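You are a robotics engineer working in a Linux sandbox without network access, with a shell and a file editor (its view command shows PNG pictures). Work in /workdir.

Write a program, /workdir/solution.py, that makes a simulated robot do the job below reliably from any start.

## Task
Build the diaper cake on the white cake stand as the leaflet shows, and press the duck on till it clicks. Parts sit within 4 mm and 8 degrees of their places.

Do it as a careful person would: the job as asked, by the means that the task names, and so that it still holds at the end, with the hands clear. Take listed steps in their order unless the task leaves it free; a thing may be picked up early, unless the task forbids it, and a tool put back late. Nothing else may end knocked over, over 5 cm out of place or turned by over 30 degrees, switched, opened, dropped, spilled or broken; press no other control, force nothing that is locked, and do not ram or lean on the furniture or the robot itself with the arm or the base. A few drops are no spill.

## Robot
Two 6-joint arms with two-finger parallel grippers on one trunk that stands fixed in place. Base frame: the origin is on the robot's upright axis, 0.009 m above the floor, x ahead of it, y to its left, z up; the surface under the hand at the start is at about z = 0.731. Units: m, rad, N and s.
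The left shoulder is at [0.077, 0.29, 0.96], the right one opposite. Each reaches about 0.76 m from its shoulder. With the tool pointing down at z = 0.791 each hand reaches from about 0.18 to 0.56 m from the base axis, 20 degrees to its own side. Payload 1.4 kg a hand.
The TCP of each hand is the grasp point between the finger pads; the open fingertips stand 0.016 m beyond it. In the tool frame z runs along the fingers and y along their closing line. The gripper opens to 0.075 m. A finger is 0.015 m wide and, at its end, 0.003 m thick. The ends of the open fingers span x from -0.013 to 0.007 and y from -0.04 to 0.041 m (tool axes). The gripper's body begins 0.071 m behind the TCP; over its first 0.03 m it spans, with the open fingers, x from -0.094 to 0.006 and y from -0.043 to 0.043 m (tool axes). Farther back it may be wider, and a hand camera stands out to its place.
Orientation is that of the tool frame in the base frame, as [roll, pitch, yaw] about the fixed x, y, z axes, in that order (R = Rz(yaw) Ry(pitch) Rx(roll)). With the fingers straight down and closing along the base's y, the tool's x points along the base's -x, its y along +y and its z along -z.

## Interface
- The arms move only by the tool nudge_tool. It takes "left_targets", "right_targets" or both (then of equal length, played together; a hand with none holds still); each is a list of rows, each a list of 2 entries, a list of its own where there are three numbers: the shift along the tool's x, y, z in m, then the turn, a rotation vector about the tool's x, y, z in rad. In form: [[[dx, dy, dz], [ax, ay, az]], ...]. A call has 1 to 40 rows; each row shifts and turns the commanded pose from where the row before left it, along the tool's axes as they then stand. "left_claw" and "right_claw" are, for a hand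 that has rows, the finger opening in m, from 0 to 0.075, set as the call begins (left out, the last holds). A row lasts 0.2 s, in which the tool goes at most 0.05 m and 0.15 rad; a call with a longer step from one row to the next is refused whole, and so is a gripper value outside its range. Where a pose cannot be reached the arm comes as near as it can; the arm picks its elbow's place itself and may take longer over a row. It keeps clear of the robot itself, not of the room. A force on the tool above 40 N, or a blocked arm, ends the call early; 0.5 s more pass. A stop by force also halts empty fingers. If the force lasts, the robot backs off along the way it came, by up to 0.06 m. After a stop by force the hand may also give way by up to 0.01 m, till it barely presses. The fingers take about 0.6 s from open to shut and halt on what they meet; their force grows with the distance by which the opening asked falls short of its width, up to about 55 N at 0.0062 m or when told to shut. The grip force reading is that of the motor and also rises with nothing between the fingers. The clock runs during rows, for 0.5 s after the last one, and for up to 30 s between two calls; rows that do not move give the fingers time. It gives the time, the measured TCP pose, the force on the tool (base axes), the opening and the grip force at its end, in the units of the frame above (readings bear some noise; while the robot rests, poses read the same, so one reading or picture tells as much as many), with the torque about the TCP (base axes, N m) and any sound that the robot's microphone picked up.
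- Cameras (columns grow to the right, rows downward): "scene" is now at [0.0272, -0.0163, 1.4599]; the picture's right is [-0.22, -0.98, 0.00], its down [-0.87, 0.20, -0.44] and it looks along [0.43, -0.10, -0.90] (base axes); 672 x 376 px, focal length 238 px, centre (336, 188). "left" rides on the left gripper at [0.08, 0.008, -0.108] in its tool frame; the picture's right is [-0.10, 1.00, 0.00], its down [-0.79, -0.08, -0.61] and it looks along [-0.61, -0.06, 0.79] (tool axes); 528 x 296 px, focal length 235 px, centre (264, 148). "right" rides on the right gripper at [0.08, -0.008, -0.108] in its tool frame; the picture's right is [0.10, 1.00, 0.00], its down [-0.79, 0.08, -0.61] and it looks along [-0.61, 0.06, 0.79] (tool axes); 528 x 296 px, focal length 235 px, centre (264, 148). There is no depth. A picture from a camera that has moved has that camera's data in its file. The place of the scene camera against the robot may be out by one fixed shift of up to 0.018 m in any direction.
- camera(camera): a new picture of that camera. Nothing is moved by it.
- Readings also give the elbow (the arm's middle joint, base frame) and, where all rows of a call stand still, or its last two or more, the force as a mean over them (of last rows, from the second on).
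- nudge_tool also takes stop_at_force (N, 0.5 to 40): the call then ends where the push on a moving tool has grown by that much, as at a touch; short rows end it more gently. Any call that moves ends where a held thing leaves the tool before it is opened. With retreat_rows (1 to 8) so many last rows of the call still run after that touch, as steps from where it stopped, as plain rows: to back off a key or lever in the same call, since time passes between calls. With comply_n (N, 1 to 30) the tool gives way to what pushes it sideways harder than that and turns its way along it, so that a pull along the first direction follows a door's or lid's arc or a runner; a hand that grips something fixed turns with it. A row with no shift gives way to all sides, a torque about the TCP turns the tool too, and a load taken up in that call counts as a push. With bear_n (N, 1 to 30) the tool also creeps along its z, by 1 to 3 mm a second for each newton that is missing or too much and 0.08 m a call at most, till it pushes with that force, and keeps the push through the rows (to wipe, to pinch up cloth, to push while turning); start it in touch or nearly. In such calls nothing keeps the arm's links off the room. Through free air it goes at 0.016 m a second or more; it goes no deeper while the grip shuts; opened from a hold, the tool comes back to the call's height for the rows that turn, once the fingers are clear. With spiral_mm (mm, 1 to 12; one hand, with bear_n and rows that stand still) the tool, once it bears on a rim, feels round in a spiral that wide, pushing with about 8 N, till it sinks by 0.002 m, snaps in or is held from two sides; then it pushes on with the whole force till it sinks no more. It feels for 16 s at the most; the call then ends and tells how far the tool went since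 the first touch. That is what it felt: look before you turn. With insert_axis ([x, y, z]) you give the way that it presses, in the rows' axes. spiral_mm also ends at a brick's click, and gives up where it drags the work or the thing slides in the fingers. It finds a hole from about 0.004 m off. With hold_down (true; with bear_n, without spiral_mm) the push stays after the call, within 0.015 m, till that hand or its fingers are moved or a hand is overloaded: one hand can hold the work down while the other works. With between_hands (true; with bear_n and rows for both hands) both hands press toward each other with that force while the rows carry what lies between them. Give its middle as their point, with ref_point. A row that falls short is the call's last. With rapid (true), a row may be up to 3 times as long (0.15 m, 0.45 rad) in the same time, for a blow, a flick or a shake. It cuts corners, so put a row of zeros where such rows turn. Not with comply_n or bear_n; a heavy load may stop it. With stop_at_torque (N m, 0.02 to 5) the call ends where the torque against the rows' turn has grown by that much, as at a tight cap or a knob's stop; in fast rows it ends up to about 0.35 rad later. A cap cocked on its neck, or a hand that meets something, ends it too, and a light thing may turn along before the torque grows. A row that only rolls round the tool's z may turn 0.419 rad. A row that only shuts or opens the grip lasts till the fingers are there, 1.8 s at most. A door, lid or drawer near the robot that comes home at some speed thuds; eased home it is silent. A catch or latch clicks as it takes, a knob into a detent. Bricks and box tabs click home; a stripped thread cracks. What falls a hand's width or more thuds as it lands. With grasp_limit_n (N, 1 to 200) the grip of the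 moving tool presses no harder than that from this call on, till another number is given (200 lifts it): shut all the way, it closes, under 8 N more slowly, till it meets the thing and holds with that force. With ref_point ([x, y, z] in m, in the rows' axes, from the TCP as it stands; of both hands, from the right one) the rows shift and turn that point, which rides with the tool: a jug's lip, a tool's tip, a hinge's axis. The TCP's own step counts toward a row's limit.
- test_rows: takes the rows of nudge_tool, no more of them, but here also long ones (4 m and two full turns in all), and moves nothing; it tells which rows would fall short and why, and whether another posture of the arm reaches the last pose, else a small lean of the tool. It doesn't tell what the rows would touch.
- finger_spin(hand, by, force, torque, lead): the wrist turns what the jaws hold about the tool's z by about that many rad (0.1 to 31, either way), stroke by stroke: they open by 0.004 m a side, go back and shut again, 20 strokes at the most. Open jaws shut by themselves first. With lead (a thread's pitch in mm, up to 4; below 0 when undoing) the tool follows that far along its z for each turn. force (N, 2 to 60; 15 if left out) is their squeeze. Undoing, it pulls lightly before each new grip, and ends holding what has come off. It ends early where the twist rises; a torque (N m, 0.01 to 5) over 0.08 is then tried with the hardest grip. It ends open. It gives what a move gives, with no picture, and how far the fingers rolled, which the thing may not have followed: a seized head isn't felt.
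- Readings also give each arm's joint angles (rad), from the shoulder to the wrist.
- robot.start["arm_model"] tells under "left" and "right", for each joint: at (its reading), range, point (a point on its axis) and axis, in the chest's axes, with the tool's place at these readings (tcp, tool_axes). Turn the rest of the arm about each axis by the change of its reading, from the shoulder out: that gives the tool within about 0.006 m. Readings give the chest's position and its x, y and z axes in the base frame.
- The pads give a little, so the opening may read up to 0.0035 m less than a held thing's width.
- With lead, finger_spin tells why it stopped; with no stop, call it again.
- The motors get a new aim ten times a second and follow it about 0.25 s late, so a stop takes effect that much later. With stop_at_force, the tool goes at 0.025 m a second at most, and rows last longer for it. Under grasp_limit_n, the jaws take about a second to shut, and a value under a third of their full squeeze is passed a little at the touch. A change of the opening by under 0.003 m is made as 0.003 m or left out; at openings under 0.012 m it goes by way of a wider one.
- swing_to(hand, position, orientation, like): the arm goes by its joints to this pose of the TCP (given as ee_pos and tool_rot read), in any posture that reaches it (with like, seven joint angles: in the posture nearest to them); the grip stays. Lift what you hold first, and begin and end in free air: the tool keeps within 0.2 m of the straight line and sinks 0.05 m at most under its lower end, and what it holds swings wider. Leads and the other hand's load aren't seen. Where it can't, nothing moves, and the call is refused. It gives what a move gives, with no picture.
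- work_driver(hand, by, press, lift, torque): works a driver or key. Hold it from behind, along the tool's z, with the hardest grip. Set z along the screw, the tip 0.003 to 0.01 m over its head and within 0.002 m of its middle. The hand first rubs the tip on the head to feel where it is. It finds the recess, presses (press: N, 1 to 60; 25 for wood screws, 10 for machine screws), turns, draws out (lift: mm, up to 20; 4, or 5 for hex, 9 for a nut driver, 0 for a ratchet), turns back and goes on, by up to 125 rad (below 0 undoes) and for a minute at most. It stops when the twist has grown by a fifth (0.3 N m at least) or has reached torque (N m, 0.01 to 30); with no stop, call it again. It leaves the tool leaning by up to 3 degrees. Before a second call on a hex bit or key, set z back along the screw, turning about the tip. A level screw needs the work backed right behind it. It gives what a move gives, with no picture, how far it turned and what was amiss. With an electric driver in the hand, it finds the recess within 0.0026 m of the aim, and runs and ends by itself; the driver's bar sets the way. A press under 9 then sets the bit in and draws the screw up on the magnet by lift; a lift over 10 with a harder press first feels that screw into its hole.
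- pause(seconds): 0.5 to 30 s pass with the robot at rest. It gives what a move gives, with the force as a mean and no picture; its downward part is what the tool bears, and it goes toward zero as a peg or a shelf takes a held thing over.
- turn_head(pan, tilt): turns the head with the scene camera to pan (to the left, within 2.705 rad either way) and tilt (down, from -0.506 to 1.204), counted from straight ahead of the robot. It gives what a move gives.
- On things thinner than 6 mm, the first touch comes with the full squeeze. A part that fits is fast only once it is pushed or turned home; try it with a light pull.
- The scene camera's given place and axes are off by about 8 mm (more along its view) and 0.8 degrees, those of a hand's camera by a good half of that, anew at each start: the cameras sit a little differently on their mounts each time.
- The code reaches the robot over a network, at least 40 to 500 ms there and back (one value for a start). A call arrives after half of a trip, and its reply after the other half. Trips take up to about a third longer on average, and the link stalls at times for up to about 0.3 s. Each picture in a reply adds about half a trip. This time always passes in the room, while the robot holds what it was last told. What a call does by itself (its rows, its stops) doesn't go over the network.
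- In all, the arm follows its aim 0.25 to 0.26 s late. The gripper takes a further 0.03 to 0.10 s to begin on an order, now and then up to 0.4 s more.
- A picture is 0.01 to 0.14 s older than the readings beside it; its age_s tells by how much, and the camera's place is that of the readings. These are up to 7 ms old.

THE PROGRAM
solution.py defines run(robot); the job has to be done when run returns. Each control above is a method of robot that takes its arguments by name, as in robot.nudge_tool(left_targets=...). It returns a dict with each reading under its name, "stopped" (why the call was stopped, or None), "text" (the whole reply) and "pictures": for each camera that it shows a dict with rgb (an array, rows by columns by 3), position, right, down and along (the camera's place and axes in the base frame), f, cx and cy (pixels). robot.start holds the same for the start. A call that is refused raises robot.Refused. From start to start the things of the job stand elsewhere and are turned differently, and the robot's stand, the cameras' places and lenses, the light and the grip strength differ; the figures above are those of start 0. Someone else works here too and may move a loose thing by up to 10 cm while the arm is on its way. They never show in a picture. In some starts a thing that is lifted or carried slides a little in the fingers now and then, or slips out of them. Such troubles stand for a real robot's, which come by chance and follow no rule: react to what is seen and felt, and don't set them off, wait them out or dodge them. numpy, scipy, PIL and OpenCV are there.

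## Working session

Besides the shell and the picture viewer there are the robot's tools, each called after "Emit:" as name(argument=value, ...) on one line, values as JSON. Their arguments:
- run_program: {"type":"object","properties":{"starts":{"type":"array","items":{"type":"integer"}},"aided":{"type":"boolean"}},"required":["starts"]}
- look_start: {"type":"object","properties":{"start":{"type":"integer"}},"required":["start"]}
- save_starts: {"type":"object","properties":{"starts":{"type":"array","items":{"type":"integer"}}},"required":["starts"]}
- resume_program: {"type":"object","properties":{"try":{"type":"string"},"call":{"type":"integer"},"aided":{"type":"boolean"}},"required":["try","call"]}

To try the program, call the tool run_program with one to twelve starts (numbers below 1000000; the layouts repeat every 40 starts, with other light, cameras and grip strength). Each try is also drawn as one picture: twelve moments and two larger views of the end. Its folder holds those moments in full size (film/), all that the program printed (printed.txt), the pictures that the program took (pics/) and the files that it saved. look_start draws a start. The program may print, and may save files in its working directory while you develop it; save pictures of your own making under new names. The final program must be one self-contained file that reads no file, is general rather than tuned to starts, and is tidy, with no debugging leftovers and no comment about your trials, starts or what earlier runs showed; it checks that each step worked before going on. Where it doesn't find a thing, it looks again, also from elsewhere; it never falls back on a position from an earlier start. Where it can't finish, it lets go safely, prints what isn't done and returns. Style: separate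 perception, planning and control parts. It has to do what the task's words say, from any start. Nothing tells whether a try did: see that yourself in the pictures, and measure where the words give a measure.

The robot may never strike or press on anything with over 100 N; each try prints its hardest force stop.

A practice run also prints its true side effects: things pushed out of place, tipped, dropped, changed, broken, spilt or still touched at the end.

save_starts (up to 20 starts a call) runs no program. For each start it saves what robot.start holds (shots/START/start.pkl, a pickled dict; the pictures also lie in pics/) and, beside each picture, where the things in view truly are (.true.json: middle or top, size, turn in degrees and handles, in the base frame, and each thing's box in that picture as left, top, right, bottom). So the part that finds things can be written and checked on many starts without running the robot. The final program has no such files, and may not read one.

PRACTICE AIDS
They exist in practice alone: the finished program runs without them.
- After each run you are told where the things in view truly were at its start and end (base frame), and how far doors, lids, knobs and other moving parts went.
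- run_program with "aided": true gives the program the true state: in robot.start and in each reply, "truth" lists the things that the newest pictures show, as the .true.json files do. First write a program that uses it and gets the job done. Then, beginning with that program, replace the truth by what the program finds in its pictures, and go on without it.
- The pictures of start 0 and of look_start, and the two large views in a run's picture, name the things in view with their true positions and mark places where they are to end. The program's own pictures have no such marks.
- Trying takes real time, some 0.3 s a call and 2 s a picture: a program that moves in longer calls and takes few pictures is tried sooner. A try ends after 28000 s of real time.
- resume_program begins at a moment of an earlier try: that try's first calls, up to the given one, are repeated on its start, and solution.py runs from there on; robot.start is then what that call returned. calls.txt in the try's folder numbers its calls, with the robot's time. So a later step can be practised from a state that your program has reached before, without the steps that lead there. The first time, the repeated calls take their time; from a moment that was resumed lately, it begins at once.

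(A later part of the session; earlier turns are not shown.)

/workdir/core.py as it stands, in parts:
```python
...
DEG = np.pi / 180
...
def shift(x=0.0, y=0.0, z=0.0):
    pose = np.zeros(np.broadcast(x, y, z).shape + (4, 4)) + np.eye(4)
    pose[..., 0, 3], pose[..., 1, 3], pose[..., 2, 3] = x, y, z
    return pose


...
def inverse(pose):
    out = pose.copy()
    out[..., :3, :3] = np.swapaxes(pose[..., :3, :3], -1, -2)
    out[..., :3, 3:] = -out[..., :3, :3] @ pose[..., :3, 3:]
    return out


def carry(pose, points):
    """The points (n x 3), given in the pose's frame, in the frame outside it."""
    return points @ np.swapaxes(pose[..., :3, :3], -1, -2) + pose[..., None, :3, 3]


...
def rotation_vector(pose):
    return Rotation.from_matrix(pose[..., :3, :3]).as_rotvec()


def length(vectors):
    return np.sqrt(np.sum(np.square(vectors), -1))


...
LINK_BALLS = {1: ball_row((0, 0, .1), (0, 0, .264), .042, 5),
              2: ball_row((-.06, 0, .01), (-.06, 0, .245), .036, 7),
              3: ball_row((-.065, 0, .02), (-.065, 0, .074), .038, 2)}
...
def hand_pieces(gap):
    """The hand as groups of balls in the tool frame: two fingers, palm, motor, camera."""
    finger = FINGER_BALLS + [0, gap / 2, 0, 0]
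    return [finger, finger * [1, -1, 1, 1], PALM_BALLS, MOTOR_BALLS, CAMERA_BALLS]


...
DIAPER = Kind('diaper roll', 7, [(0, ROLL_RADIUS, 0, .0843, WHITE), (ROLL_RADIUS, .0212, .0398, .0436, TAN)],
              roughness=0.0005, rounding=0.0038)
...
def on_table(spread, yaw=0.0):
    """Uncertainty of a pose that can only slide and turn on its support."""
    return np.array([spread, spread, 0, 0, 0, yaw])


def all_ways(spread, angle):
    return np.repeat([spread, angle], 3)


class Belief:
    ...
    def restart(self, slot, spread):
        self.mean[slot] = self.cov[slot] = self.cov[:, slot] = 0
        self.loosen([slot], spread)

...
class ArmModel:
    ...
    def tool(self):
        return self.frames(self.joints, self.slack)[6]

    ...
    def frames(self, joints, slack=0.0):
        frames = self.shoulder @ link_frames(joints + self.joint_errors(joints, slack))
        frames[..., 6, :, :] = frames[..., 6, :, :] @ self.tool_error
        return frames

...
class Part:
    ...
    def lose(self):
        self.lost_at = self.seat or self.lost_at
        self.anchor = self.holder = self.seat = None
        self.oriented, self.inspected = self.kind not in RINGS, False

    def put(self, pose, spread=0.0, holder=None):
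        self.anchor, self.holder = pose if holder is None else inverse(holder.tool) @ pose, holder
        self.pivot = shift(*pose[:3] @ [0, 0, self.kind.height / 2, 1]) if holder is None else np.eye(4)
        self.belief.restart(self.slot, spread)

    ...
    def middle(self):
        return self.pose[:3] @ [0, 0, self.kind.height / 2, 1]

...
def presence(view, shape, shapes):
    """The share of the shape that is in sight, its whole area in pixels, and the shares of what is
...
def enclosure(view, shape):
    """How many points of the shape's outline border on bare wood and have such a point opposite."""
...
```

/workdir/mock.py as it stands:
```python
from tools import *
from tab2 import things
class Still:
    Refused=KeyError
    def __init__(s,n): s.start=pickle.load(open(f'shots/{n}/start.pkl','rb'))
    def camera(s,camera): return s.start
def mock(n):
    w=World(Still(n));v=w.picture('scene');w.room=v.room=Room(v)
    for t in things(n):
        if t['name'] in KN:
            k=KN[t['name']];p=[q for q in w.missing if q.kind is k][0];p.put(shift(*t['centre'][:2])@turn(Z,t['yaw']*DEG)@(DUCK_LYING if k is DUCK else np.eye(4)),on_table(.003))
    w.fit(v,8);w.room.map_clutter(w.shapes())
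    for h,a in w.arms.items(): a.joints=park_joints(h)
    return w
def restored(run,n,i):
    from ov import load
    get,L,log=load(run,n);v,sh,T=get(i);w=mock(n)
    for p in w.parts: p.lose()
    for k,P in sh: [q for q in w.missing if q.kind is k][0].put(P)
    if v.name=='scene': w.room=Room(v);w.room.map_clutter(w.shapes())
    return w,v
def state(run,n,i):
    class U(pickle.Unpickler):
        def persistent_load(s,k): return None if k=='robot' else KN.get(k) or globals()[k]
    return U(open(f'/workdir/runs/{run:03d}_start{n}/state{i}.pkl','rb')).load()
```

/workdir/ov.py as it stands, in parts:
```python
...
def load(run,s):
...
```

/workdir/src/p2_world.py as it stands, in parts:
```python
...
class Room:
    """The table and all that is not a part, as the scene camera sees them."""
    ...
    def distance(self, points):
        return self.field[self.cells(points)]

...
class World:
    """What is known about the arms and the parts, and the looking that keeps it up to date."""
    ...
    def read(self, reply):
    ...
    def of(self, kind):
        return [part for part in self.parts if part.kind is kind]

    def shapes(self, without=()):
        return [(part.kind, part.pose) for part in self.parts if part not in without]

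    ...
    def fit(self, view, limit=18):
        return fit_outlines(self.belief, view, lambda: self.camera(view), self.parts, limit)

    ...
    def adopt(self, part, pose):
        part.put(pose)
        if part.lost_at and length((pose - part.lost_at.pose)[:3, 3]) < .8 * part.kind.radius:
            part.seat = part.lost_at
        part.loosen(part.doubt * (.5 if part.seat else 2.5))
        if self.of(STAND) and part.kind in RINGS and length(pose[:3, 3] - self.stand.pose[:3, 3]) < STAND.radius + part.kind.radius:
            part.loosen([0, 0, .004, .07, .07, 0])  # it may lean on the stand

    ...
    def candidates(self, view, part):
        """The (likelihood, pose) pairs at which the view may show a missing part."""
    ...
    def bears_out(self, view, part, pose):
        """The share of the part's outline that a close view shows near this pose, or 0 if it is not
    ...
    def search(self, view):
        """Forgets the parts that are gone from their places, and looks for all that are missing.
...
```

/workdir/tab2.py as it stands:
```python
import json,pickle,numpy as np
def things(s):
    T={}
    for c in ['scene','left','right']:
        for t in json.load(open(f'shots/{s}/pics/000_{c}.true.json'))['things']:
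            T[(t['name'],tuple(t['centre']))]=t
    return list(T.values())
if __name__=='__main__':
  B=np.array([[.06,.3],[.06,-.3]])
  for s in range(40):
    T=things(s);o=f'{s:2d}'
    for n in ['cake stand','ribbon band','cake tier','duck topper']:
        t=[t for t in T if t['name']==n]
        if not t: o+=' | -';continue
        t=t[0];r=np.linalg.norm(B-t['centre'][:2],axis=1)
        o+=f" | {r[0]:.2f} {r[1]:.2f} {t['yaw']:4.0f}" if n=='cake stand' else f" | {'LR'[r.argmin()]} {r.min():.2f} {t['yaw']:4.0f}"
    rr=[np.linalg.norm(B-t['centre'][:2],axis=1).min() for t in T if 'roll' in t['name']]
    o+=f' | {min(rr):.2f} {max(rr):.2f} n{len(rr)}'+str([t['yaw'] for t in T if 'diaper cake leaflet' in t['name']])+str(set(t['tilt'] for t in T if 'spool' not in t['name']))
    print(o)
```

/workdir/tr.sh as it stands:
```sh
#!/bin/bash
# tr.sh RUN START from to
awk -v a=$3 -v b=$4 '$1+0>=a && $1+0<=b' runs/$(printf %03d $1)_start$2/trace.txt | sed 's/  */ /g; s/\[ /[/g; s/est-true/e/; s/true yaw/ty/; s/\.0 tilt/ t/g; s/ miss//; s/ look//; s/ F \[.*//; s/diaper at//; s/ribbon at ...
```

```bash
cd /workdir && cat tools.py | head -30; sed -n 1,110p src/p1_see.py; ls runs/024_start54/*.pkl runs/024_start61/*.pkl runs/024_start42/*.pkl
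```

```text
from core import *
import pickle,time,sys,mont
np.set_printoptions(precision=2,suppress=True,linewidth=200)
def draw(v,shapes,k=2,flip=None):
    im=v.rgb[...,::-1].copy();im[v.hidden>0]*=[1,.8,1]
    im=cv2.resize(im.astype(np.uint8),None,fx=k,fy=k,interpolation=cv2.INTER_CUBIC);E=Edges(v,shapes)
    if len(E.owner):
      t,ok=E.find(np.full(len(E.owner),2.5))
      for u,g,b in zip(E.pixels,ok&(abs(t)<1.3),E.bold): cv2.circle(im,tuple(np.round((u+.5)*k-.5).astype(int)),1,((0,200,0) if b else (255,150,0)) if g else (0,0,255),-1)
    return im if v.name=='scene' else im[::-1,::-1].copy()
def truth_of(log,T=None):
    T={} if T is None else T
    for n,kw,o in log:
        for t in o.get('truth') or []: T[t['name'],tuple(t['centre'])]=t
    return list(T.values())
def compare(w,T):
    A=[];B=[]
    for p in w.parts:
        c=np.array([t['centre'][:2] for t in T if t['name']==p.kind.name]);A.append(p.middle[:2]);B.append(c[length(c-A[-1]).argmin()])
    A,B=np.array(A)@[1,1j],np.array(B)@[1,1j];k=np.array([p.kind is not DUCK for p in w.parts])&(abs(A-B)<.06)
    a,b=A-A[k].mean(),B-B[k].mean();r=np.vdot(a[k],b[k])/np.vdot(a[k],a[k]);return abs(a*r-b)*1e3,abs(r)
class Replay:
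    def __init__(s,f): s.start,s.log=pickle.load(open(f,'rb'))
    def camera(s,camera): return s.cur
def replay_cal(s,run='010'):
    R=Replay(f'runs/{run}_start{s}/log.pkl');w=World(R);T=truth_of(R.log);shots={h:[] for h in SIDES};V=[]
    for n,kw,o in R.log:
        if n=='nudge_tool':
            w.read(o);h='left' if 'left_targets' in kw else 'right';w.arms[h].slack=o['slack'];continue
        R.cur=o;c=kw['camera']


# ======================================================================================
# Perception: one Kalman filter holds the errors of arms and cameras and the parts' poses.
# Each picture corrects it by how far the parts' outlines lie from where they are expected.
# ======================================================================================

def on_table(spread, yaw=0.0):
    """Uncertainty of a pose that can only slide and turn on its support."""
    return np.array([spread, spread, 0, 0, 0, yaw])


def all_ways(spread, angle):
    return np.repeat([spread, angle], 3)


class Belief:
    """Mean and covariance of all small corrections, in slots of six numbers."""

    def __init__(self):
        self.mean, self.cov = np.zeros(0), np.zeros((0, 0))

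    @property
    def state(self):
        return self.mean.copy(), self.cov.copy()

    @state.setter
    def state(self, state):
        self.mean, self.cov = state[0].copy(), state[1].copy()

    def new_slot(self, spread):
        slot = len(self.mean) + np.arange(6)
        self.mean, self.cov = np.pad(self.mean, (0, 6)), np.pad(self.cov, (0, 6))
        self.loosen([slot], spread)
        return slot

    def loosen(self, slots, spread):
        """Allows for one unknown change that all these slots share."""
        for a in slots:
            for b in slots:
                self.cov[a, b] += np.square(spread)

    def restart(self, slot, spread):
        self.mean[slot] = self.cov[slot] = self.cov[:, slot] = 0
        self.loosen([slot], spread)

    def effect(self, slot, origin, axes=np.eye(3)):
        """The world motion (shift at the world's origin, turn) per unit of each number."""
        motion = np.zeros((6, len(self.mean)))
        motion[:3, slot[:3]] = motion[3:, slot[3:]] = axes
        motion[:3, slot[3:]] = np.cross(origin, axes.T).T
        return motion


class ArmModel:
    """Where an arm truly is, given its readings."""

    def __init__(self, belief, side):
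        self.belief, self.side = belief, side
        self.nominal_shoulder = shift(.06, .3 * SIDES[side], .96 - TABLE_HEIGHT)
        self.shoulder_slot = belief.new_slot([.003, .003, .003, .015, .015, 0])
        self.offset_slot = belief.new_slot([.012, .015, .02, .03, .03, .03])
        self.slack_slot = belief.new_slot([.0015, .0007, .0007, .001, .002, .002])
        self.sag_slot = belief.new_slot([0, .006, .006, .01, .01, .01])
        self.tool_slot = belief.new_slot(all_ways(.002, .01))
        self.joints, self.gap = np.zeros(6), WIDE_OPEN
        self.slack = np.zeros(6)  # from -1 to 1: which way each joint moved last
        self.mount = None  # the hand camera in the tool frame
        self.calibrated = False
        self.setbacks = []  # joint angles at which something went wrong

    @property
    def shoulder(self):
        return displaced(self.nominal_shoulder, self.belief.mean[self.shoulder_slot])

    @property
    def tool_error(self):
        return displaced(np.eye(4), self.belief.mean[self.tool_slot])

    @property
    def tool(self):
        return self.frames(self.joints, self.slack)[6]

    @staticmethod
    def levers(joints):
        """The lever with which the hand's weight turns each joint."""
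        frames = link_frames(joints)
        axes = np.stack([frames[..., i, :3, axis] for i, axis in enumerate(JOINT_AXES)], -2)
        arm = carry(frames[..., 6, :, :], np.array([[-.025, 0, -.09]])) - frames[..., :6, :3, 3]
        return axes[..., Y] * arm[..., X] - axes[..., X] * arm[..., Y]

    def joint_errors(self, joints, slack):
        mean = self.belief.mean
        return mean[self.offset_slot] + mean[self.slack_slot] * slack + mean[self.sag_slot] * self.levers(joints)

    def frames(self, joints, slack=0.0):
        frames = self.shoulder @ link_frames(joints + self.joint_errors(joints, slack))
        frames[..., 6, :, :] = frames[..., 6, :, :] @ self.tool_error
        return frames

    def solve(self, tool, slack=0.0):
        """The readings at which the tool truly has this pose."""
        joints = solve_joints(inverse(self.shoulder) @ tool @ inverse(self.tool_error))
        return joints - self.joint_errors(joints - self.belief.mean[self.offset_slot], slack)

    def nearest(self, tool, point):
        """This pose or, if a joint's limit forbids it, the least tilted one with the point in the same place."""
        joints, low, high = self.solve(tool), JOINT_LOW + .012, JOINT_HIGH - .012
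        if (joints >= low).all() and (joints <= high).all():
            return tool
runs/024_start42/log.pkl
runs/024_start42/state400.pkl
runs/024_start42/state401.pkl
runs/024_start42/state402.pkl
runs/024_start42/state403.pkl
runs/024_start54/log.pkl
runs/024_start61/log.pkl
```

```bash
cd /workdir && cat > t_rk.py <<'EOF'
from mock import *
from ov import load
get,L,log=load(24,54)
w=mock(14)
v,sh,T=get(140)
for p in w.parts: p.lose()
for k,P in sh: [q for q in w.missing if q.kind is k][0].put(P)
m=w.arms['left']; w.read(log[429][2])
w.belief.mean[m.shoulder_slot]=0
C=inverse(m.tool@m.mount)@v.pose
print('cam err',(v.pose-m.tool@m.mount)[:3,3]*1e3, rotation_vector(C)/DEG)
for c in (430,433,434,435,436):
    w.read(log[c-1][2]); F=m.frames(m.joints); tool=F[6]@m.mount@C@inverse(m.mount)
    out=[]
    for name,fr,b in [(f'link{i}',F[i],b) for i,b in LINK_BALLS.items()]+[(n,tool,b) for n,b in zip('f1 f2 palm motor cam'.split(),hand_pieces(0))]:
        d=[((p.kind.distance(carry(inverse(p.pose)@fr,b[:,:3]))-b[:,3]).min(),p.kind.name[:7]) for p in w.parts]
        out.append(f'{name} {min(d)[0]*1e3:.0f} {min(d)[1]}')
    print(c,'; '.join(out),'tip z',(tool@[0,0,.016,1])[2].round(3))
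EOF
python t_rk.py
```

```text
Traceback (most recent call last):
  File "/workdir/t_rk.py", line 5, in <module>
    v,sh,T=get(140)
           ~~~^^^^^
  File "/workdir/ov.py", line 10, in get
    name,pose,hid,shapes,truth=L[i];f=files[i][:-4];j=json.load(open(f+'.json'))
                               ~^^^
KeyError: 140
```

```bash
cd /workdir && cat ov.py | head -20; sed -i 's/^v,sh,T=get(140)/LL=pickle.load(open("runs\/024_start54\/log.pkl","rb"))[1][140];v=type("V",(),dict(pose=LL[2]));sh=[(KN[k],P) for k,P in LL[4]]/' t_rk.py; python t_rk.py
```

```text
"""ov.py RUN START cols k idx...: overlays of logged looks"""
from tools import *
import json,glob
BAL={};ROOM={}
def load(run,s):
    d=glob.glob(f'runs/{int(run):03d}_start{s}')[0];log,looks=pickle.load(open(d+'/log.pkl','rb'));L={}
    for i,name,pose,hid,shapes,truth in looks: L[i]=(name,pose,hid,shapes,truth)
    files=dict(zip([i+1 for i,l in enumerate(log) if l[0]=='camera'][::-1],sorted(glob.glob(d+'/pics/*.png'),key=lambda f:int(f.split('/')[-1].split('_')[0]))[::-1]))
    def get(i):
        name,pose,hid,shapes,truth=L[i];f=files[i][:-4];j=json.load(open(f+'.json'))
        rgb=cv2.imread(f+'.png')[...,::-1]
        v=View(dict(rgb=rgb,f=j.get('f',j.get('focal_px')),cx=rgb.shape[1]/2,cy=rgb.shape[0]/2,right=[1,0,0],down=[0,1,0],along=[0,0,1],position=[0,0,0]),name,BAL.setdefault((d,name),np.zeros(2)),ROOM.get(d))
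        v.pose=pose;v.hidden=np.unpackbits(hid)[:v.hidden.size].reshape(v.hidden.shape)
        return v,[(KN[n],p) for n,p in shapes],truth
    for i in sorted(L)[4::-1]: v,sh,_=get(i)
    ROOM[d]=Room(v);ROOM[d].map_clutter(sh)
    return get,L,log
if __name__=='__main__':
    get,L,log=load(*sys.argv[1:3]);ims=[]
    for i in map(int,sys.argv[5:]):
cam err [ 3.62 -2.33  1.81] [-1.44 -0.81  0.51]
430 link1 158 cake st; link2 51 cake st; link3 123 cake st; f1 60 cake ti; f2 63 cake ti; palm 85 cake ti; motor 83 cake st; cam 86 terry r tip z 0.091
433 link1 159 cake st; link2 48 cake st; link3 120 cake st; f1 52 cake ti; f2 56 cake ti; palm 82 cake ti; motor 80 cake st; cam 81 terry r tip z 0.084
434 link1 155 cake st; link2 30 cake st; link3 105 cake st; f1 33 cake ti; f2 37 cake ti; palm 61 cake ti; motor 69 diaper ; cam 58 terry r tip z 0.063
435 link1 227 cake st; link2 6 cake st; link3 43 cake st; f1 36 cake ti; f2 35 cake ti; palm 7 diaper ; motor 8 diaper ; cam 34 diaper  tip z 0.05
436 link1 241 cake st; link2 37 cake st; link3 79 cake st; f1 50 diaper ; f2 54 cake ti; palm 26 diaper ; motor 26 cake st; cam 70 cake st tip z 0.089
```

```bash
cd /workdir && ./tr.sh 24 61 620 668 | grep -v "part 0 0.00\|all 0 0" | cut -c1-120; python - <<'EOF'
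import pickle,numpy as np
log,L=pickle.load(open('/workdir/runs/024_start61/log.pkl','rb'))
for i in range(615,670):
    n,kw,o=log[i]
    if n=='camera':
        print(i+1,kw['camera'],[(t['centre'],t['yaw'],t['tilt']) for t in o.get('truth') or [] if t['name']=='duck topper'])
EOF
```

```text
621 right all 380 0.96 part 11 1.00  [-31.9 -3.2 152.1] yaw -26 tilt 0.0 e [-1.9 -0.2 -0.9] ty -157 t 0
621 BOW True  [206. -348.8 17. ] yaw 155 tilt 105.9 e [-5. -3.8 -0. ] ty 155 t 107
625 settle [0. 0.7 -2.1]
626 glide [3.7 -1.3 10.8] z 28
627 glide [4.3 -1.4 3.3] z 28
628 glide [-3.1 1.7 -8.3] z 81
630 scene all 337 0.93 part 4 0.75  [-32. -3.2 152.1] yaw -26 tilt 0.0 e [-2. -0.2 -0.9] ty -157 t 0
632 BOW True  [205.1 -345.8 17. ] yaw 157 tilt 105.9 e [-4.9 -2.8 -0. ] ty 158 t 107
635 settle [1.5 0.6 0.9]
636 glide [2. 0.7 11. ] z 27
637 glide [2.2 -1.4 0. ] z 27
638 glide [0.7 1. -3.9] z 77
640 scene all 340 0.95 part 3 0.67  [-32.2 -3.1 152.1] yaw -26 tilt 0.0 e [-2.2 -0.1 -0.9] ty -157 t 0
642 BOW True  [203.8 -344. 17. ] yaw 153 tilt 105.9 e [-5.2 -3. -0. ] ty 154 t 107
645 settle [-0.5 -0.5 -0.2]
646 glide [4.2 -1.4 11. ] z 26
647 glide [7. -2.6 12. ] z 26
648 glide [-3.3 2.3 -14.8] z 88
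650 scene all 342 0.95 part 3 0.67  [-32.4 -3.1 152.1] yaw -26 tilt 0.0 e [-2.4 -0.1 -0.9] ty -157 t 0
652 BOW True  [195.7 -336.3 17. ] yaw 146 tilt 105.9 e [-5.3 -4.3 -0. ] ty 147 t 107
656 settle [1.2 -0. 0.4]
657 glide [5.5 0.3 14.7] z 24
658 glide [11.9 0.2 17.2] z 24
659 glide [-5.4 0.2 -17.3] z 91
661 scene all 342 0.95 part 3 0.67  [-32.5 -3.1 152.1] yaw -26 tilt 0.0 e [-2.5 -0.1 -0.9] ty -157 t 0
663 BOW True  [151.2 -321.4 17. ] yaw 139 tilt 105.9 e [-3.8 -3.4 -0. ] ty 140 t 107
663 PICK right duck topper [729. -406. 17.] pitch 48 q [-0.1 1.3 0.8 0.1 0.1 0.1] t=1201 cpu=82
665 scene all 370 0.94 part 26 0.81  [151.1 -322.8 17. ] yaw 139 tilt 105.9 e [-3.9 -4.8 -0. ] ty 140 t 107
666 right all 94 0.99 part 94 0.99  [150.4 -322.6 17. ] yaw 139 tilt 105.9 e [-4.6 -4.6 -0. ] ty 140 t 107
667 glide [2.8 1.2 1.2] z 46
617 right [([0.785, -0.423, 0.747], 155.0, 107)]
618 left [([0.785, -0.423, 0.747], 155.0, 107)]
621 right [([0.785, -0.423, 0.747], 155.0, 107)]
623 right [([0.785, -0.423, 0.747], 155.0, 107)]
630 scene [([0.784, -0.421, 0.747], 158.0, 107)]
632 right [([0.784, -0.421, 0.747], 158.0, 107)]
634 right [([0.784, -0.421, 0.747], 158.0, 107)]
640 scene [([0.783, -0.419, 0.747], 154.0, 107)]
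642 right [([0.783, -0.419, 0.747], 154.0, 107)]
644 right [([0.783, -0.419, 0.747], 154.0, 107)]
650 scene [([0.775, -0.41, 0.747], 147.0, 107)]
652 right [([0.775, -0.41, 0.747], 147.0, 107)]
654 right [([0.775, -0.41, 0.747], 147.0, 107)]
661 scene [([0.729, -0.396, 0.747], 140.0, 107)]
663 right [([0.729, -0.396, 0.747], 140.0, 107)]
665 scene [([0.729, -0.396, 0.747], 140.0, 107)]
666 right [([0.729, -0.396, 0.747], 140.0, 107)]
```

```bash
cd /workdir && cat t_det7.py; ./tr.sh 24 42 0 40 | cut -c1-100 | head -30; sed -n '/^def presence/,/^def bow/p' src/p1_see.py | head -90
```

```text
from ov import *
from mock import Still
import re
def job(d):
    run,s=int(d[5:8]),int(d.split('start')[1]);R=[]
    if 'PICK' not in open(d+'/trace.txt').read(): return R
    get,L,log=load(run,s)
    first=int(re.search(r'^(\d+) PICK',open(d+'/trace.txt').read(),re.M).group(1))
    v0=get(min(L))[0];v0.told_pose=v0.pose;ids=[i for i in L if i<=first and L[i][0]!='scene'];shF=[x for x in get(ids[-1])[1] if not (x[0] is DIAPER and x[1][2,2]<.9)]
    if (run,s)==(23,2): shF.append((DIAPER,shift(.7,0)))
    mid=lambda k,P:(P@[0,0,k.height/2,1])[:3]
    w=World(Still(s));w.room=v0.room=Room(v0);t0=time.time();h=w.search(v0)
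    rank=[(k.name[:4],min([length(sp-mid(*x)[:2]) for x in shF if x[0] is k])<.06) for k,sp in h]
    bad=[(p.kind.name,p.middle) for p in w.parts if min(length(p.middle-mid(*x)) for x in shF if x[0] is p.kind)>.03]
    R.append(('scene',run,s,[p.kind.name[:4] for p in w.missing],' '.join(n+'+'*int(t) for n,t in rank),bad,round(time.time()-t0)))
    w=World(Still(s));w.room=v0.room
    for k,P in shF: [q for q in w.missing if q.kind is k][0].put(P,on_table(.001))
    w.fit(v0,8);P0=v0.pose.copy()
    for i in ids[:8]:
        v,sh,T=get(i);v.told_pose=v.pose;v.name='x'
        w=World(Still(s));w.room=v.room=Room(v0);w.room.map_clutter=lambda s:0;w.gone=lambda v:[];cam=w.camera;w.camera=lambda x,cam=cam:(P0,0) if x is v0 else cam(x)
        for k,P in shF: [q for q in w.missing if q.kind is k][0].put(P,on_table(.002))
        w.fit(v,8);v.told_pose=v.pose;w.belief.restart(w.head_slot,all_ways(.001,.002))
        ex=[Part(w.belief,k) for k in (DIAPER,[TERRY,DUCK,BAND,TIER][i%4])];w.inventory+=ex;w.search(v)
        R+=[('phantom',run,s,i,p.kind.name,p.middle,p.pose[2,2]) for p in ex if p.anchor is not None];R.append(('view',));del w.inventory[-2:]
        vis=[p for p in w.parts[1:] if presence(v,(p.kind,p.pose),w.shapes())[0]>.9 and length(v.eye-p.middle)<.48]
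        vis.sort(key=lambda p:-p.middle[0]+abs(p.middle[1])*.3)
        for p in vis[:2]:
            m=p.middle;P=p.pose;p.lose();w.search(v);R.append(('true',run,s,i,p.kind.name,m,9 if p.anchor is None else length(p.middle-m)));p.put(P,on_table(.001))
    return R
if __name__=='__main__':
    from multiprocessing import Pool
    ds=sorted(glob.glob('runs/02[0-3]_*'))
    with Pool(2) as pool: R=sum(pool.map(job,ds,1),[])
    pickle.dump(R,open('det7.pkl','wb'))
    for r in R:
        if r[0]=='scene' and r[5] or r[0]=='phantom' or r[0]=='true' and r[6]>.008: print(*r)
    print({k:sum(r[0]==k for r in R) for k in ('scene','view','true')})
11 scene all 0 0.00 
13 left all 566 0.98 
15 left all 293 0.98 
18 right all 706 0.98 
20 right all 377 0.95 
23 right all 252 0.96 
23 right all 0 0.00 
26 left all 377 0.96 
26 left all 0 0.00 
28 left all 352 0.95 
28 BOW True  [138.4 293.7 22.9] yaw -38 tilt 0.0 e [0.6 0.3 -0.1] ty -37 t 0
28 PICK left ribbon band [668. 167. 23.] pitch 42 q [-0.3 1.1 0.9 0.7 -0.7 -1. ] t=247 cpu=44
30 scene all 763 0.96 part 39 0.99  [138.7 293.2 22.9] yaw -38 tilt 0.0 e [0.9 -0.2 -0.1] ty -37 t 0
31 left all 419 0.98 part 259 0.99  [137.9 293.8 22.9] yaw -38 tilt 0.0 e [0.1 0.4 -0.1] ty -37 t 0
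32 glide [-0.2 0.4 -0.3] z 64
32 settle [-0.2 0.4 -0.3]
33 glide [0.9 0.1 2.2] z 54
34 glide [-0.8 0.8 -1. ] z 44
35 glide [-2. 1.2 -2.9] z 39
36 glide [1. 0.4 1.6] z 36
37 settle [0.4 0.6 -0.5]
38 grip (0, 25) 0.003 28.4
39 glide [-1.7 0.8 -5.6] z 65
40 left all 297 0.98 part 160 0.96  [136.3 296.3 46.8] yaw -36 tilt 1.0 e [-0.4 -1.1 -1.2] ty -34 t 
40 PLACE table [610. 360. 0.] yaw -110
def presence(view, shape, shapes):
    """The share of the shape that is in sight, its whole area in pixels, and the shares of what is
    in sight that have its colours and that are bare wood."""
    kind, pose = shape
    middle = pose[:3] @ [0, 0, kind.height / 2, 1]
    if view.depth(middle) < .05:
        return 0.0, 0.0, 0.0, 0.0
    steps, step = np.linspace(*np.array([-1.3, 1.3]) * kind.size * view.focal / view.depth(middle), 41, retstep=True)
    pixels = view.project(middle) + grid(steps, steps)
    depth, colours = cast_rays(view.eye, view.rays(pixels), [shape])
    coloured = np.isin(colours, (WHITE, BLUE, YELLOW))
    in_sight = coloured & view.shows(pixels) & (depth <= cast_rays(view.eye, view.rays(pixels), shapes)[0])
    if not in_sight.any():
        return 0.0, 0.0, 0.0, 0.0
    row, column = view.index(pixels[in_sight])
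    return (in_sight.sum() / coloured.sum(), coloured.sum() * step ** 2,
            view.colours[row, column, colours[in_sight]].mean(), view.colours[row, column, WOOD].mean())


def enclosure(view, shape):
    """How many points of the shape's outline border on bare wood and have such a point opposite."""
    edges = Edges(view, [shape])
    if not len(edges.owner):
        return 0.0
    outward = 1 - 2.0 * edges.front
    clear = edges.filled() & (edges.across(view.colours, outward[:, None] * [2.5, 5])[..., WOOD].min(1) > .5)
    return clear.sum() - length(outward[clear] @ edges.normals[clear])


BOW_TURNS = round_angles(360)


def bow_evidence(view, shape, shapes):
```

```bash
cd /workdir && cat > t_c42.py <<'EOF'
from ov import *
from mock import Still
import re,core
def job(d):
    run,s=int(d[5:8]),int(d.split('start')[1]);R=[]
    get,L,log=load(run,s)
    first=int(re.search(r'^(\d+) PICK',open(d+'/trace.txt').read(),re.M).group(1))
    v0=get(min(L))[0];v0.told_pose=v0.pose;ids=[i for i in L if i<=first and L[i][0]!='scene'];shF=[x for x in get(ids[-1])[1] if not (x[0] is DIAPER and x[1][2,2]<.9)]
    if (run,s) in ((23,2),(24,42)): shF.append((DIAPER,shift(.703,0.003)))
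    w=World(Still(s%40));w.room=v0.room=Room(v0)
    for k,P in shF: [q for q in w.missing if q.kind is k][0].put(P,on_table(.001))
    w.fit(v0,8);P0=v0.pose.copy()
    for i in ids[:8]:
        v,sh,T=get(i);v.told_pose=v.pose;v.name='x'
        w=World(Still(s%40));w.room=v.room=Room(v0);w.room.map_clutter=lambda s:0;w.gone=lambda v:[];cam=w.camera;w.camera=lambda x,cam=cam:(P0,0) if x is v0 else cam(x)
        for k,P in shF: [q for q in w.missing if q.kind is k][0].put(P,on_table(.003))
        w.fit(v,8);v.told_pose=v.pose;w.belief.restart(w.head_slot,all_ways(.001,.002))
        p=max(w.of(DIAPER),key=lambda p:p.middle[0]-.3*abs(p.middle[1]))
        if presence(v,(p.kind,p.pose),w.shapes())[0]<.8: continue
        m=p.middle;p.lose();o=[]
        for sc,pose in w.candidates(v,p):
            b=w.bears_out(v,p,pose)
            if b>.65:
                st=w.belief.state;w.adopt(p,pose);e,_=w.fit(v,10)[p];S=(p.kind,p.pose)
                o.append(f"{'UP' if pose[2,2]>.9 else 'LY'} d{length(p.middle-m)*1e3:.0f} sc {sc:.2f} sh {b:.2f} n {e} m {presence(v,S,w.shapes())[2]:.2f} ms {presence(v0,S,w.shapes())[2]:.2f} en {enclosure(v,S):.0f}")
                w.belief.state=st;v.pose=w.camera(v)[0];p.lose()
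        if any(x.startswith('LY') for x in o): R.append(f'{run} {s} {i} {length(v.eye-m):.2f} '+' | '.join(o))
    return R
if __name__=='__main__':
    from multiprocessing import Pool
    ds=sorted(glob.glob('runs/02[2-4]_*'))
    with Pool(2) as pool: print('\n'.join(sum(pool.map(job,ds,1),[])))
EOF
time python t_c42.py
```

```text
22 17 13 0.46 UP d0 sc 0.88 sh 0.96 n 47 m 0.98 ms 0.98 en 38 | LY d30 sc 0.69 sh 0.93 n 44 m 0.97 ms 0.67 en 30
22 19 18 0.73 UP d0 sc 0.98 sh 1.00 n 56 m 0.94 ms 0.99 en 55 | LY d29 sc 0.25 sh 0.89 n 42 m 0.93 ms 0.63 en 32
22 26 13 0.50 UP d0 sc 0.39 sh 1.00 n 53 m 0.96 ms 0.96 en 51 | LY d36 sc 0.32 sh 0.86 n 39 m 0.98 ms 0.93 en 28
22 29 13 0.47 UP d0 sc 0.99 sh 0.99 n 52 m 0.97 ms 0.95 en 52 | LY d34 sc 0.32 sh 0.86 n 39 m 0.97 ms 0.77 en 33
22 29 18 0.68 UP d0 sc 0.98 sh 1.00 n 55 m 0.97 ms 0.95 en 48 | LY d29 sc 0.22 sh 0.90 n 43 m 0.95 ms 0.60 en 33
22 31 13 0.47 UP d0 sc 0.96 sh 1.00 n 53 m 0.95 ms 0.96 en 52 | LY d34 sc 0.78 sh 0.89 n 41 m 0.96 ms 0.84 en 38
23 0 13 0.52 UP d0 sc 0.56 sh 0.88 n 41 m 0.97 ms 0.98 en 24 | LY d31 sc 0.46 sh 0.88 n 40 m 0.96 ms 0.72 en 25
23 0 15 0.51 UP d0 sc 0.97 sh 1.00 n 53 m 0.96 ms 0.98 en 43 | LY d30 sc 0.55 sh 0.88 n 40 m 0.94 ms 0.52 en 27
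23 2 13 0.63 UP d1 sc 0.40 sh 0.78 n 37 m 0.97 ms 0.98 en 17 | LY d29 sc 0.38 sh 0.86 n 27 m 0.95 ms 0.91 en 16
23 24 13 0.44 UP d0 sc 0.98 sh 0.99 n 53 m 0.97 ms 0.98 en 54 | LY d28 sc 0.79 sh 0.88 n 42 m 0.91 ms 0.68 en 44
23 29 13 0.47 UP d0 sc 0.99 sh 1.00 n 52 m 0.97 ms 0.95 en 51 | LY d34 sc 0.79 sh 0.86 n 39 m 0.97 ms 0.77 en 32
23 29 18 0.68 UP d1 sc 0.98 sh 0.98 n 53 m 0.96 ms 0.95 en 51 | LY d28 sc 0.21 sh 0.89 n 42 m 0.94 ms 0.61 en 36
23 36 18 0.54 UP d0 sc 0.65 sh 0.92 n 44 m 0.96 ms 0.97 en 31 | LY d30 sc 0.46 sh 0.88 n 40 m 0.95 ms 0.74 en 25
23 36 20 0.58 UP d0 sc 0.59 sh 0.99 n 35 m 0.91 ms 0.95 en 24 | LY d30 sc 0.69 sh 0.92 n 39 m 0.91 ms 0.53 en 28
23 36 30 0.39 UP d0 sc 0.88 sh 1.00 n 63 m 0.95 ms 0.98 en 34 | LY d28 sc 0.63 sh 0.85 n 39 m 0.88 ms 0.80 en 25
23 38 28 0.26 LY d34 sc 0.46 sh 0.90 n 30 m 0.94 ms 0.51 en 20
23 5 13 0.49 UP d0 sc 0.98 sh 1.00 n 53 m 0.96 ms 0.96 en 52 | LY d30 sc 0.60 sh 0.88 n 41 m 0.94 ms 0.96 en 24
23 5 15 0.40 UP d0 sc 0.98 sh 1.00 n 59 m 0.96 ms 0.98 en 58 | LY d31 sc 0.79 sh 0.80 n 39 m 0.88 ms 0.61 en 39
23 5 28 0.32 UP d0 sc 0.90 sh 1.00 n 75 m 0.87 ms 0.96 en 52 | LY d30 sc 0.41 sh 0.82 n 49 m 0.82 ms 0.86 en 27
23 7 13 0.49 UP d0 sc 0.90 sh 1.00 n 50 m 0.95 ms 0.96 en 39 | LY d30 sc 0.67 sh 0.87 n 41 m 0.93 ms 0.54 en 25
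24 40 15 0.52 UP d0 sc 0.97 sh 1.00 n 53 m 0.95 ms 0.98 en 43 | LY d30 sc 0.56 sh 0.86 n 39 m 0.95 ms 0.52 en 26
24 40 26 0.38 UP d0 sc 0.63 sh 0.89 n 49 m 0.97 ms 0.98 en 35 | LY d33 sc 0.46 sh 0.85 n 43 m 0.97 ms 0.66 en 26
24 44 18 0.76 UP d0 sc 0.91 sh 1.00 n 45 m 0.94 ms 0.97 en 33 | LY d28 sc 0.19 sh 0.92 n 39 m 0.92 ms 0.69 en 27
24 46 13 0.57 UP d0 sc 0.60 sh 0.84 n 38 m 0.98 ms 0.99 en 19 | LY d30 sc 0.40 sh 0.81 n 36 m 0.97 ms 0.90 en 22
24 46 25 0.35 UP d0 sc 0.51 sh 0.89 n 54 m 0.97 ms 0.97 en 27 | LY d30 sc 0.49 sh 0.83 n 45 m 0.96 ms 0.83 en 28
24 48 13 0.57 UP d0 sc 0.60 sh 0.89 n 41 m 0.96 ms 0.96 en 27 | LY d30 sc 0.51 sh 0.88 n 40 m 0.96 ms 0.68 en 28
24 48 28 0.32 UP d0 sc 0.40 sh 0.86 n 59 m 0.96 ms 0.96 en 27 | LY d30 sc 0.45 sh 0.81 n 49 m 0.91 ms 0.60 en 28
24 54 15 0.43 UP d0 sc 0.97 sh 1.00 n 58 m 0.93 ms 0.98 en 57 | LY d30 sc 0.79 sh 0.84 n 44 m 0.90 ms 0.53 en 36
24 57 13 0.46 UP d0 sc 0.93 sh 0.98 n 49 m 0.98 ms 0.99 en 39 | LY d30 sc 0.79 sh 0.93 n 46 m 0.94 ms 0.73 en 32
24 57 15 0.45 UP d0 sc 0.98 sh 1.00 n 52 m 0.96 ms 0.99 en 51 | LY d32 sc 0.79 sh 0.93 n 45 m 0.96 ms 0.53 en 37
24 57 26 0.44 UP d0 sc 0.98 sh 1.00 n 54 m 0.96 ms 0.99 en 51 | LY d32 sc 0.79 sh 0.90 n 43 m 0.97 ms 0.54 en 34
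24 61 13 0.53 UP d0 sc 0.91 sh 1.00 n 39 m 0.95 ms 0.98 en 27 | LY d30 sc 0.65 sh 0.94 n 38 m 0.95 ms 0.84 en 25
24 62 15 0.44 UP d0 sc 0.40 sh 1.00 n 56 m 0.97 ms 0.96 en 54 | LY d31 sc 0.32 sh 0.92 n 44 m 0.96 ms 0.60 en 42
24 70 13 0.49 UP d0 sc 0.99 sh 1.00 n 53 m 0.96 ms 0.95 en 52 | LY d32 sc 0.76 sh 0.88 n 40 m 0.98 ms 0.85 en 32
24 70 15 0.40 UP d0 sc 0.93 sh 1.00 n 51 m 0.98 ms 0.97 en 43 | LY d30 sc 0.73 sh 0.75 n 31 m 0.88 ms 0.54 en 32
real	4m16.707s
user	8m14.577s
sys	0m3.707s
```

```bash
cd /workdir && python - <<'EOF'
import glob,re,numpy as np
R=[]
for f in sorted(glob.glob('runs/02[1-4]_*/trace.txt')):
    L=open(f).read().split('\n')
    for i,l in enumerate(L):
        m=re.match(r'(\d+) PICK (\w+) (\w+) \w+ \[(.*?)\]',l)
        if m and float(m.group(4).split()[2])<50:
            for l2 in L[i+1:i+4]:
                k=re.match(r'\d+\s+look '+m.group(2)+r' all \d+ \S+ part (\d+) (\S+)',l2)
                if k: R.append((float(k.group(2)),int(k.group(1)),m.group(3),f[5:16],m.group(1)));break
R.sort();print(len(R),R[:14])
EOF
```

```text
734 [(0.0, 0, 'diaper', '021_start12', '283'), (0.0, 0, 'diaper', '021_start8/', '114'), (0.0, 0, 'diaper', '022_start17', '344'), (0.0, 0, 'diaper', '024_start44', '323'), (0.0, 0, 'diaper', '024_start46', '283'), (0.0, 0, 'diaper', '024_start48', '68'), (0.0, 0, 'diaper', '024_start57', '476'), (0.0, 0, 'diaper', '024_start61', '97'), (0.0, 2, 'diaper', '021_start6/', '196'), (0.0, 60, 'diaper', '023_start2/', '374'), (0.0, 61, 'diaper', '023_start2/', '401'), (0.0, 62, 'diaper', '023_start2/', '392'), (0.0, 64, 'diaper', '023_start2/', '383'), (0.0, 99, 'terry', '022_start29', '702')]
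```

```bash
cd /workdir && python - <<'EOF'
import glob,re,numpy as np
R=[]
for f in sorted(glob.glob('runs/02[1-4]_*/trace.txt')):
    L=open(f).read().split('\n')
    for i,l in enumerate(L):
        m=re.match(r'(\d+) PICK (\w+) (\w+) \w+ \[(.*?)\]',l)
        if m and float(m.group(4).split()[2])<50:
            for j,l2 in enumerate(L[i+1:i+4]):
                k=re.match(r'\d+\s+look '+m.group(2)+r' all \d+ \S+ part (\d+) (\S+)',l2)
                if k:
                    e=re.search(r'est-true \[(.*?)\]',l2); e=np.linalg.norm(np.array(e.group(1).split(),float)) if e else -1
                    R.append((float(k.group(2)),int(k.group(1)),m.group(3)[:4],f[5:16].replace('_start',' '),m.group(1),round(e)));break
R.sort();print(len(R),[r for r in R if .0<r[0]<.86]); print([r for r in R if r[1]<40])
EOF
```

```text
734 [(0.02, 170, 'cake', '022 18', '407', 89), (0.36, 102, 'terr', '022 29', '730', 6), (0.37, 145, 'duck', '024 57', '754', 11), (0.59, 87, 'terr', '022 29', '709', 6), (0.59, 104, 'terr', '022 29', '623', 3), (0.62, 88, 'terr', '022 29', '679', 6), (0.67, 53, 'diap', '023 2/', '356', -1), (0.69, 14, 'diap', '023 20', '108', 3), (0.69, 90, 'terr', '022 29', '657', 5), (0.83, 142, 'duck', '022 20', '700', 2)]
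[(0.0, 0, 'diap', '021 12', '283', 6), (0.0, 0, 'diap', '021 8/', '114', 3), (0.0, 0, 'diap', '022 17', '344', 9), (0.0, 0, 'diap', '024 44', '323', 2), (0.0, 0, 'diap', '024 46', '283', 1), (0.0, 0, 'diap', '024 48', '68', 1), (0.0, 0, 'diap', '024 57', '476', 11), (0.0, 0, 'diap', '024 61', '97', 5), (0.0, 2, 'diap', '021 6/', '196', 1), (0.69, 14, 'diap', '023 20', '108', 3), (0.87, 4, 'diap', '021 28', '93', 2), (0.87, 29, 'diap', '024 40', '68', 1), (0.91, 19, 'diap', '024 44', '113', 2), (0.91, 34, 'diap', '021 30', '133', 3), (0.92, 7, 'diap', '023 29', '620', 4), (0.92, 27, 'diap', '022 33', '332', 9), (0.92, 28, 'diap', '023 33', '319', 9), (0.93, 4, 'diap', '024 70', '117', 3), (0.93, 17, 'diap', '023 0/', '238', 0), (0.93, 18, 'diap', '022 19', '135', 5), (0.93, 21, 'diap', '021 8/', '155', 5), (0.94, 5, 'diap', '022 35', '80', 1), (0.94, 10, 'diap', '024 48', '105', 1), (0.94, 19, 'diap', '021 16', '111', 6), (0.95, 19, 'diap', '021 9/', '157', 3), (0.96, 16, 'diap', '023 2/', '116', 1), (0.96, 20, 'diap', '022 31', '128', 4), (0.96, 24, 'diap', '024 65', '107', 2), (0.96, 30, 'diap', '024 42', '264', 1), (0.97, 29, 'diap', '022 30', '93', 2), (0.97, 30, 'diap', '021 14', '123', 2), (0.97, 30, 'diap', '023 39', '98', 2), (0.97, 30, 'diap', '024 44', '74', 1), (0.97, 32, 'diap', '024 62', '281', 2), (0.98, 13, 'diap', '021 28', '129', 2), (0.98, 14, 'diap', '021 9/', '105', 1), (0.98, 16, 'diap', '022 19', '91', 5), (0.98, 16, 'diap', '024 62', '86', 1), (0.98, 31, 'diap', '022 32', '70', 0), (0.98, 35, 'diap', '021 13', '139', 2), (0.98, 39, 'diap', '023 39', '391', 1), (0.99, 23, 'diap', '021 16', '76', 4), (0.99, 23, 'diap', '021 34', '100', 6), (0.99, 25, 'diap', '023 36', '186', 4), (0.99, 26, 'diap', '021 9/', '228', 5), (0.99, 26, 'diap', '022 26', '570',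 2), (0.99, 27, 'diap', '024 46', '100', 1), (0.99, 28, 'diap', '021 9/', '265', 4), (0.99, 29, 'diap', '022 26', '707', 3), (0.99, 30, 'diap', '021 12', '66', 3), (0.99, 30, 'diap', '024 61', '135', 4), (0.99, 31, 'diap', '023 24', '122', 4), (0.99, 34, 'diap', '024 70', '242', 3), (0.99, 37, 'diap', '024 40', '175', 1), (1.0, 2, 'diap', '022 29', '480', 2), (1.0, 2, 'diap', '023 2/', '152', 1), (1.0, 3, 'diap', '021 15', '336', 1), (1.0, 3, 'diap', '024 40', '250', 1), (1.0, 3, 'diap', '024 62', '122', 2), (1.0, 3, 'diap', '024 65', '72', 2), (1.0, 5, 'diap', '023 0/', '351', 0), (1.0, 5, 'diap', '023 37', '114', 1), (1.0, 7, 'diap', '022 26', '202', 3), (1.0, 8, 'diap', '023 37', '275', 2), (1.0, 9, 'diap', '022 19', '172', 4), (1.0, 10, 'diap', '022 18', '69', 5), (1.0, 10, 'diap', '022 23', '106', 3), (1.0, 13, 'diap', '021 11', '169', 1), (1.0, 13, 'diap', '023 36', '299', 2), (1.0, 13, 'diap', '024 44', '155', 1), (1.0, 15, 'diap', '021 11', '134', 2), (1.0, 17, 'diap', '023 5/', '197', 1), (1.0, 17, 'diap', '024 50', '373', 3), (1.0, 18, 'diap', '022 30', '222', 5), (1.0, 18, 'diap', '024 40', '289', 3), (1.0, 20, 'diap', '023 29', '203', 4), (1.0, 21, 'diap', '023 0/', '274', 0), (1.0, 22, 'diap', '024 44', '287', 2), (1.0, 23, 'diap', '021 16', '304', 9), (1.0, 23, 'diap', '023 7/', '114', 1), (1.0, 25, 'diap', '022 32', '106', 2), (1.0, 26, 'diap', '021 13', '224', 2), (1.0, 27, 'diap', '021 11', '203', 1), (1.0, 27, 'diap', '024 61', '170', 5), (1.0, 28, 'diap', '021 16', '230', 8), (1.0, 28, 'diap', '023 24', '71', 7), (1.0, 31, 'diap', '022 23', '143', 1), (1.0, 34, 'diap', '024 42', '141', 1), (1.0, 35, 'diap', '023 2/', '267', 1), (1.0, 36, 'diap', '022 35', '131', 1), (1.0, 36, 'terr', '024 48', '480', 1), (1.0, 39, 'diap', '023 7/', '149', 1), (1.0, 39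, 'diap', '024 62', '322', 3)]
```

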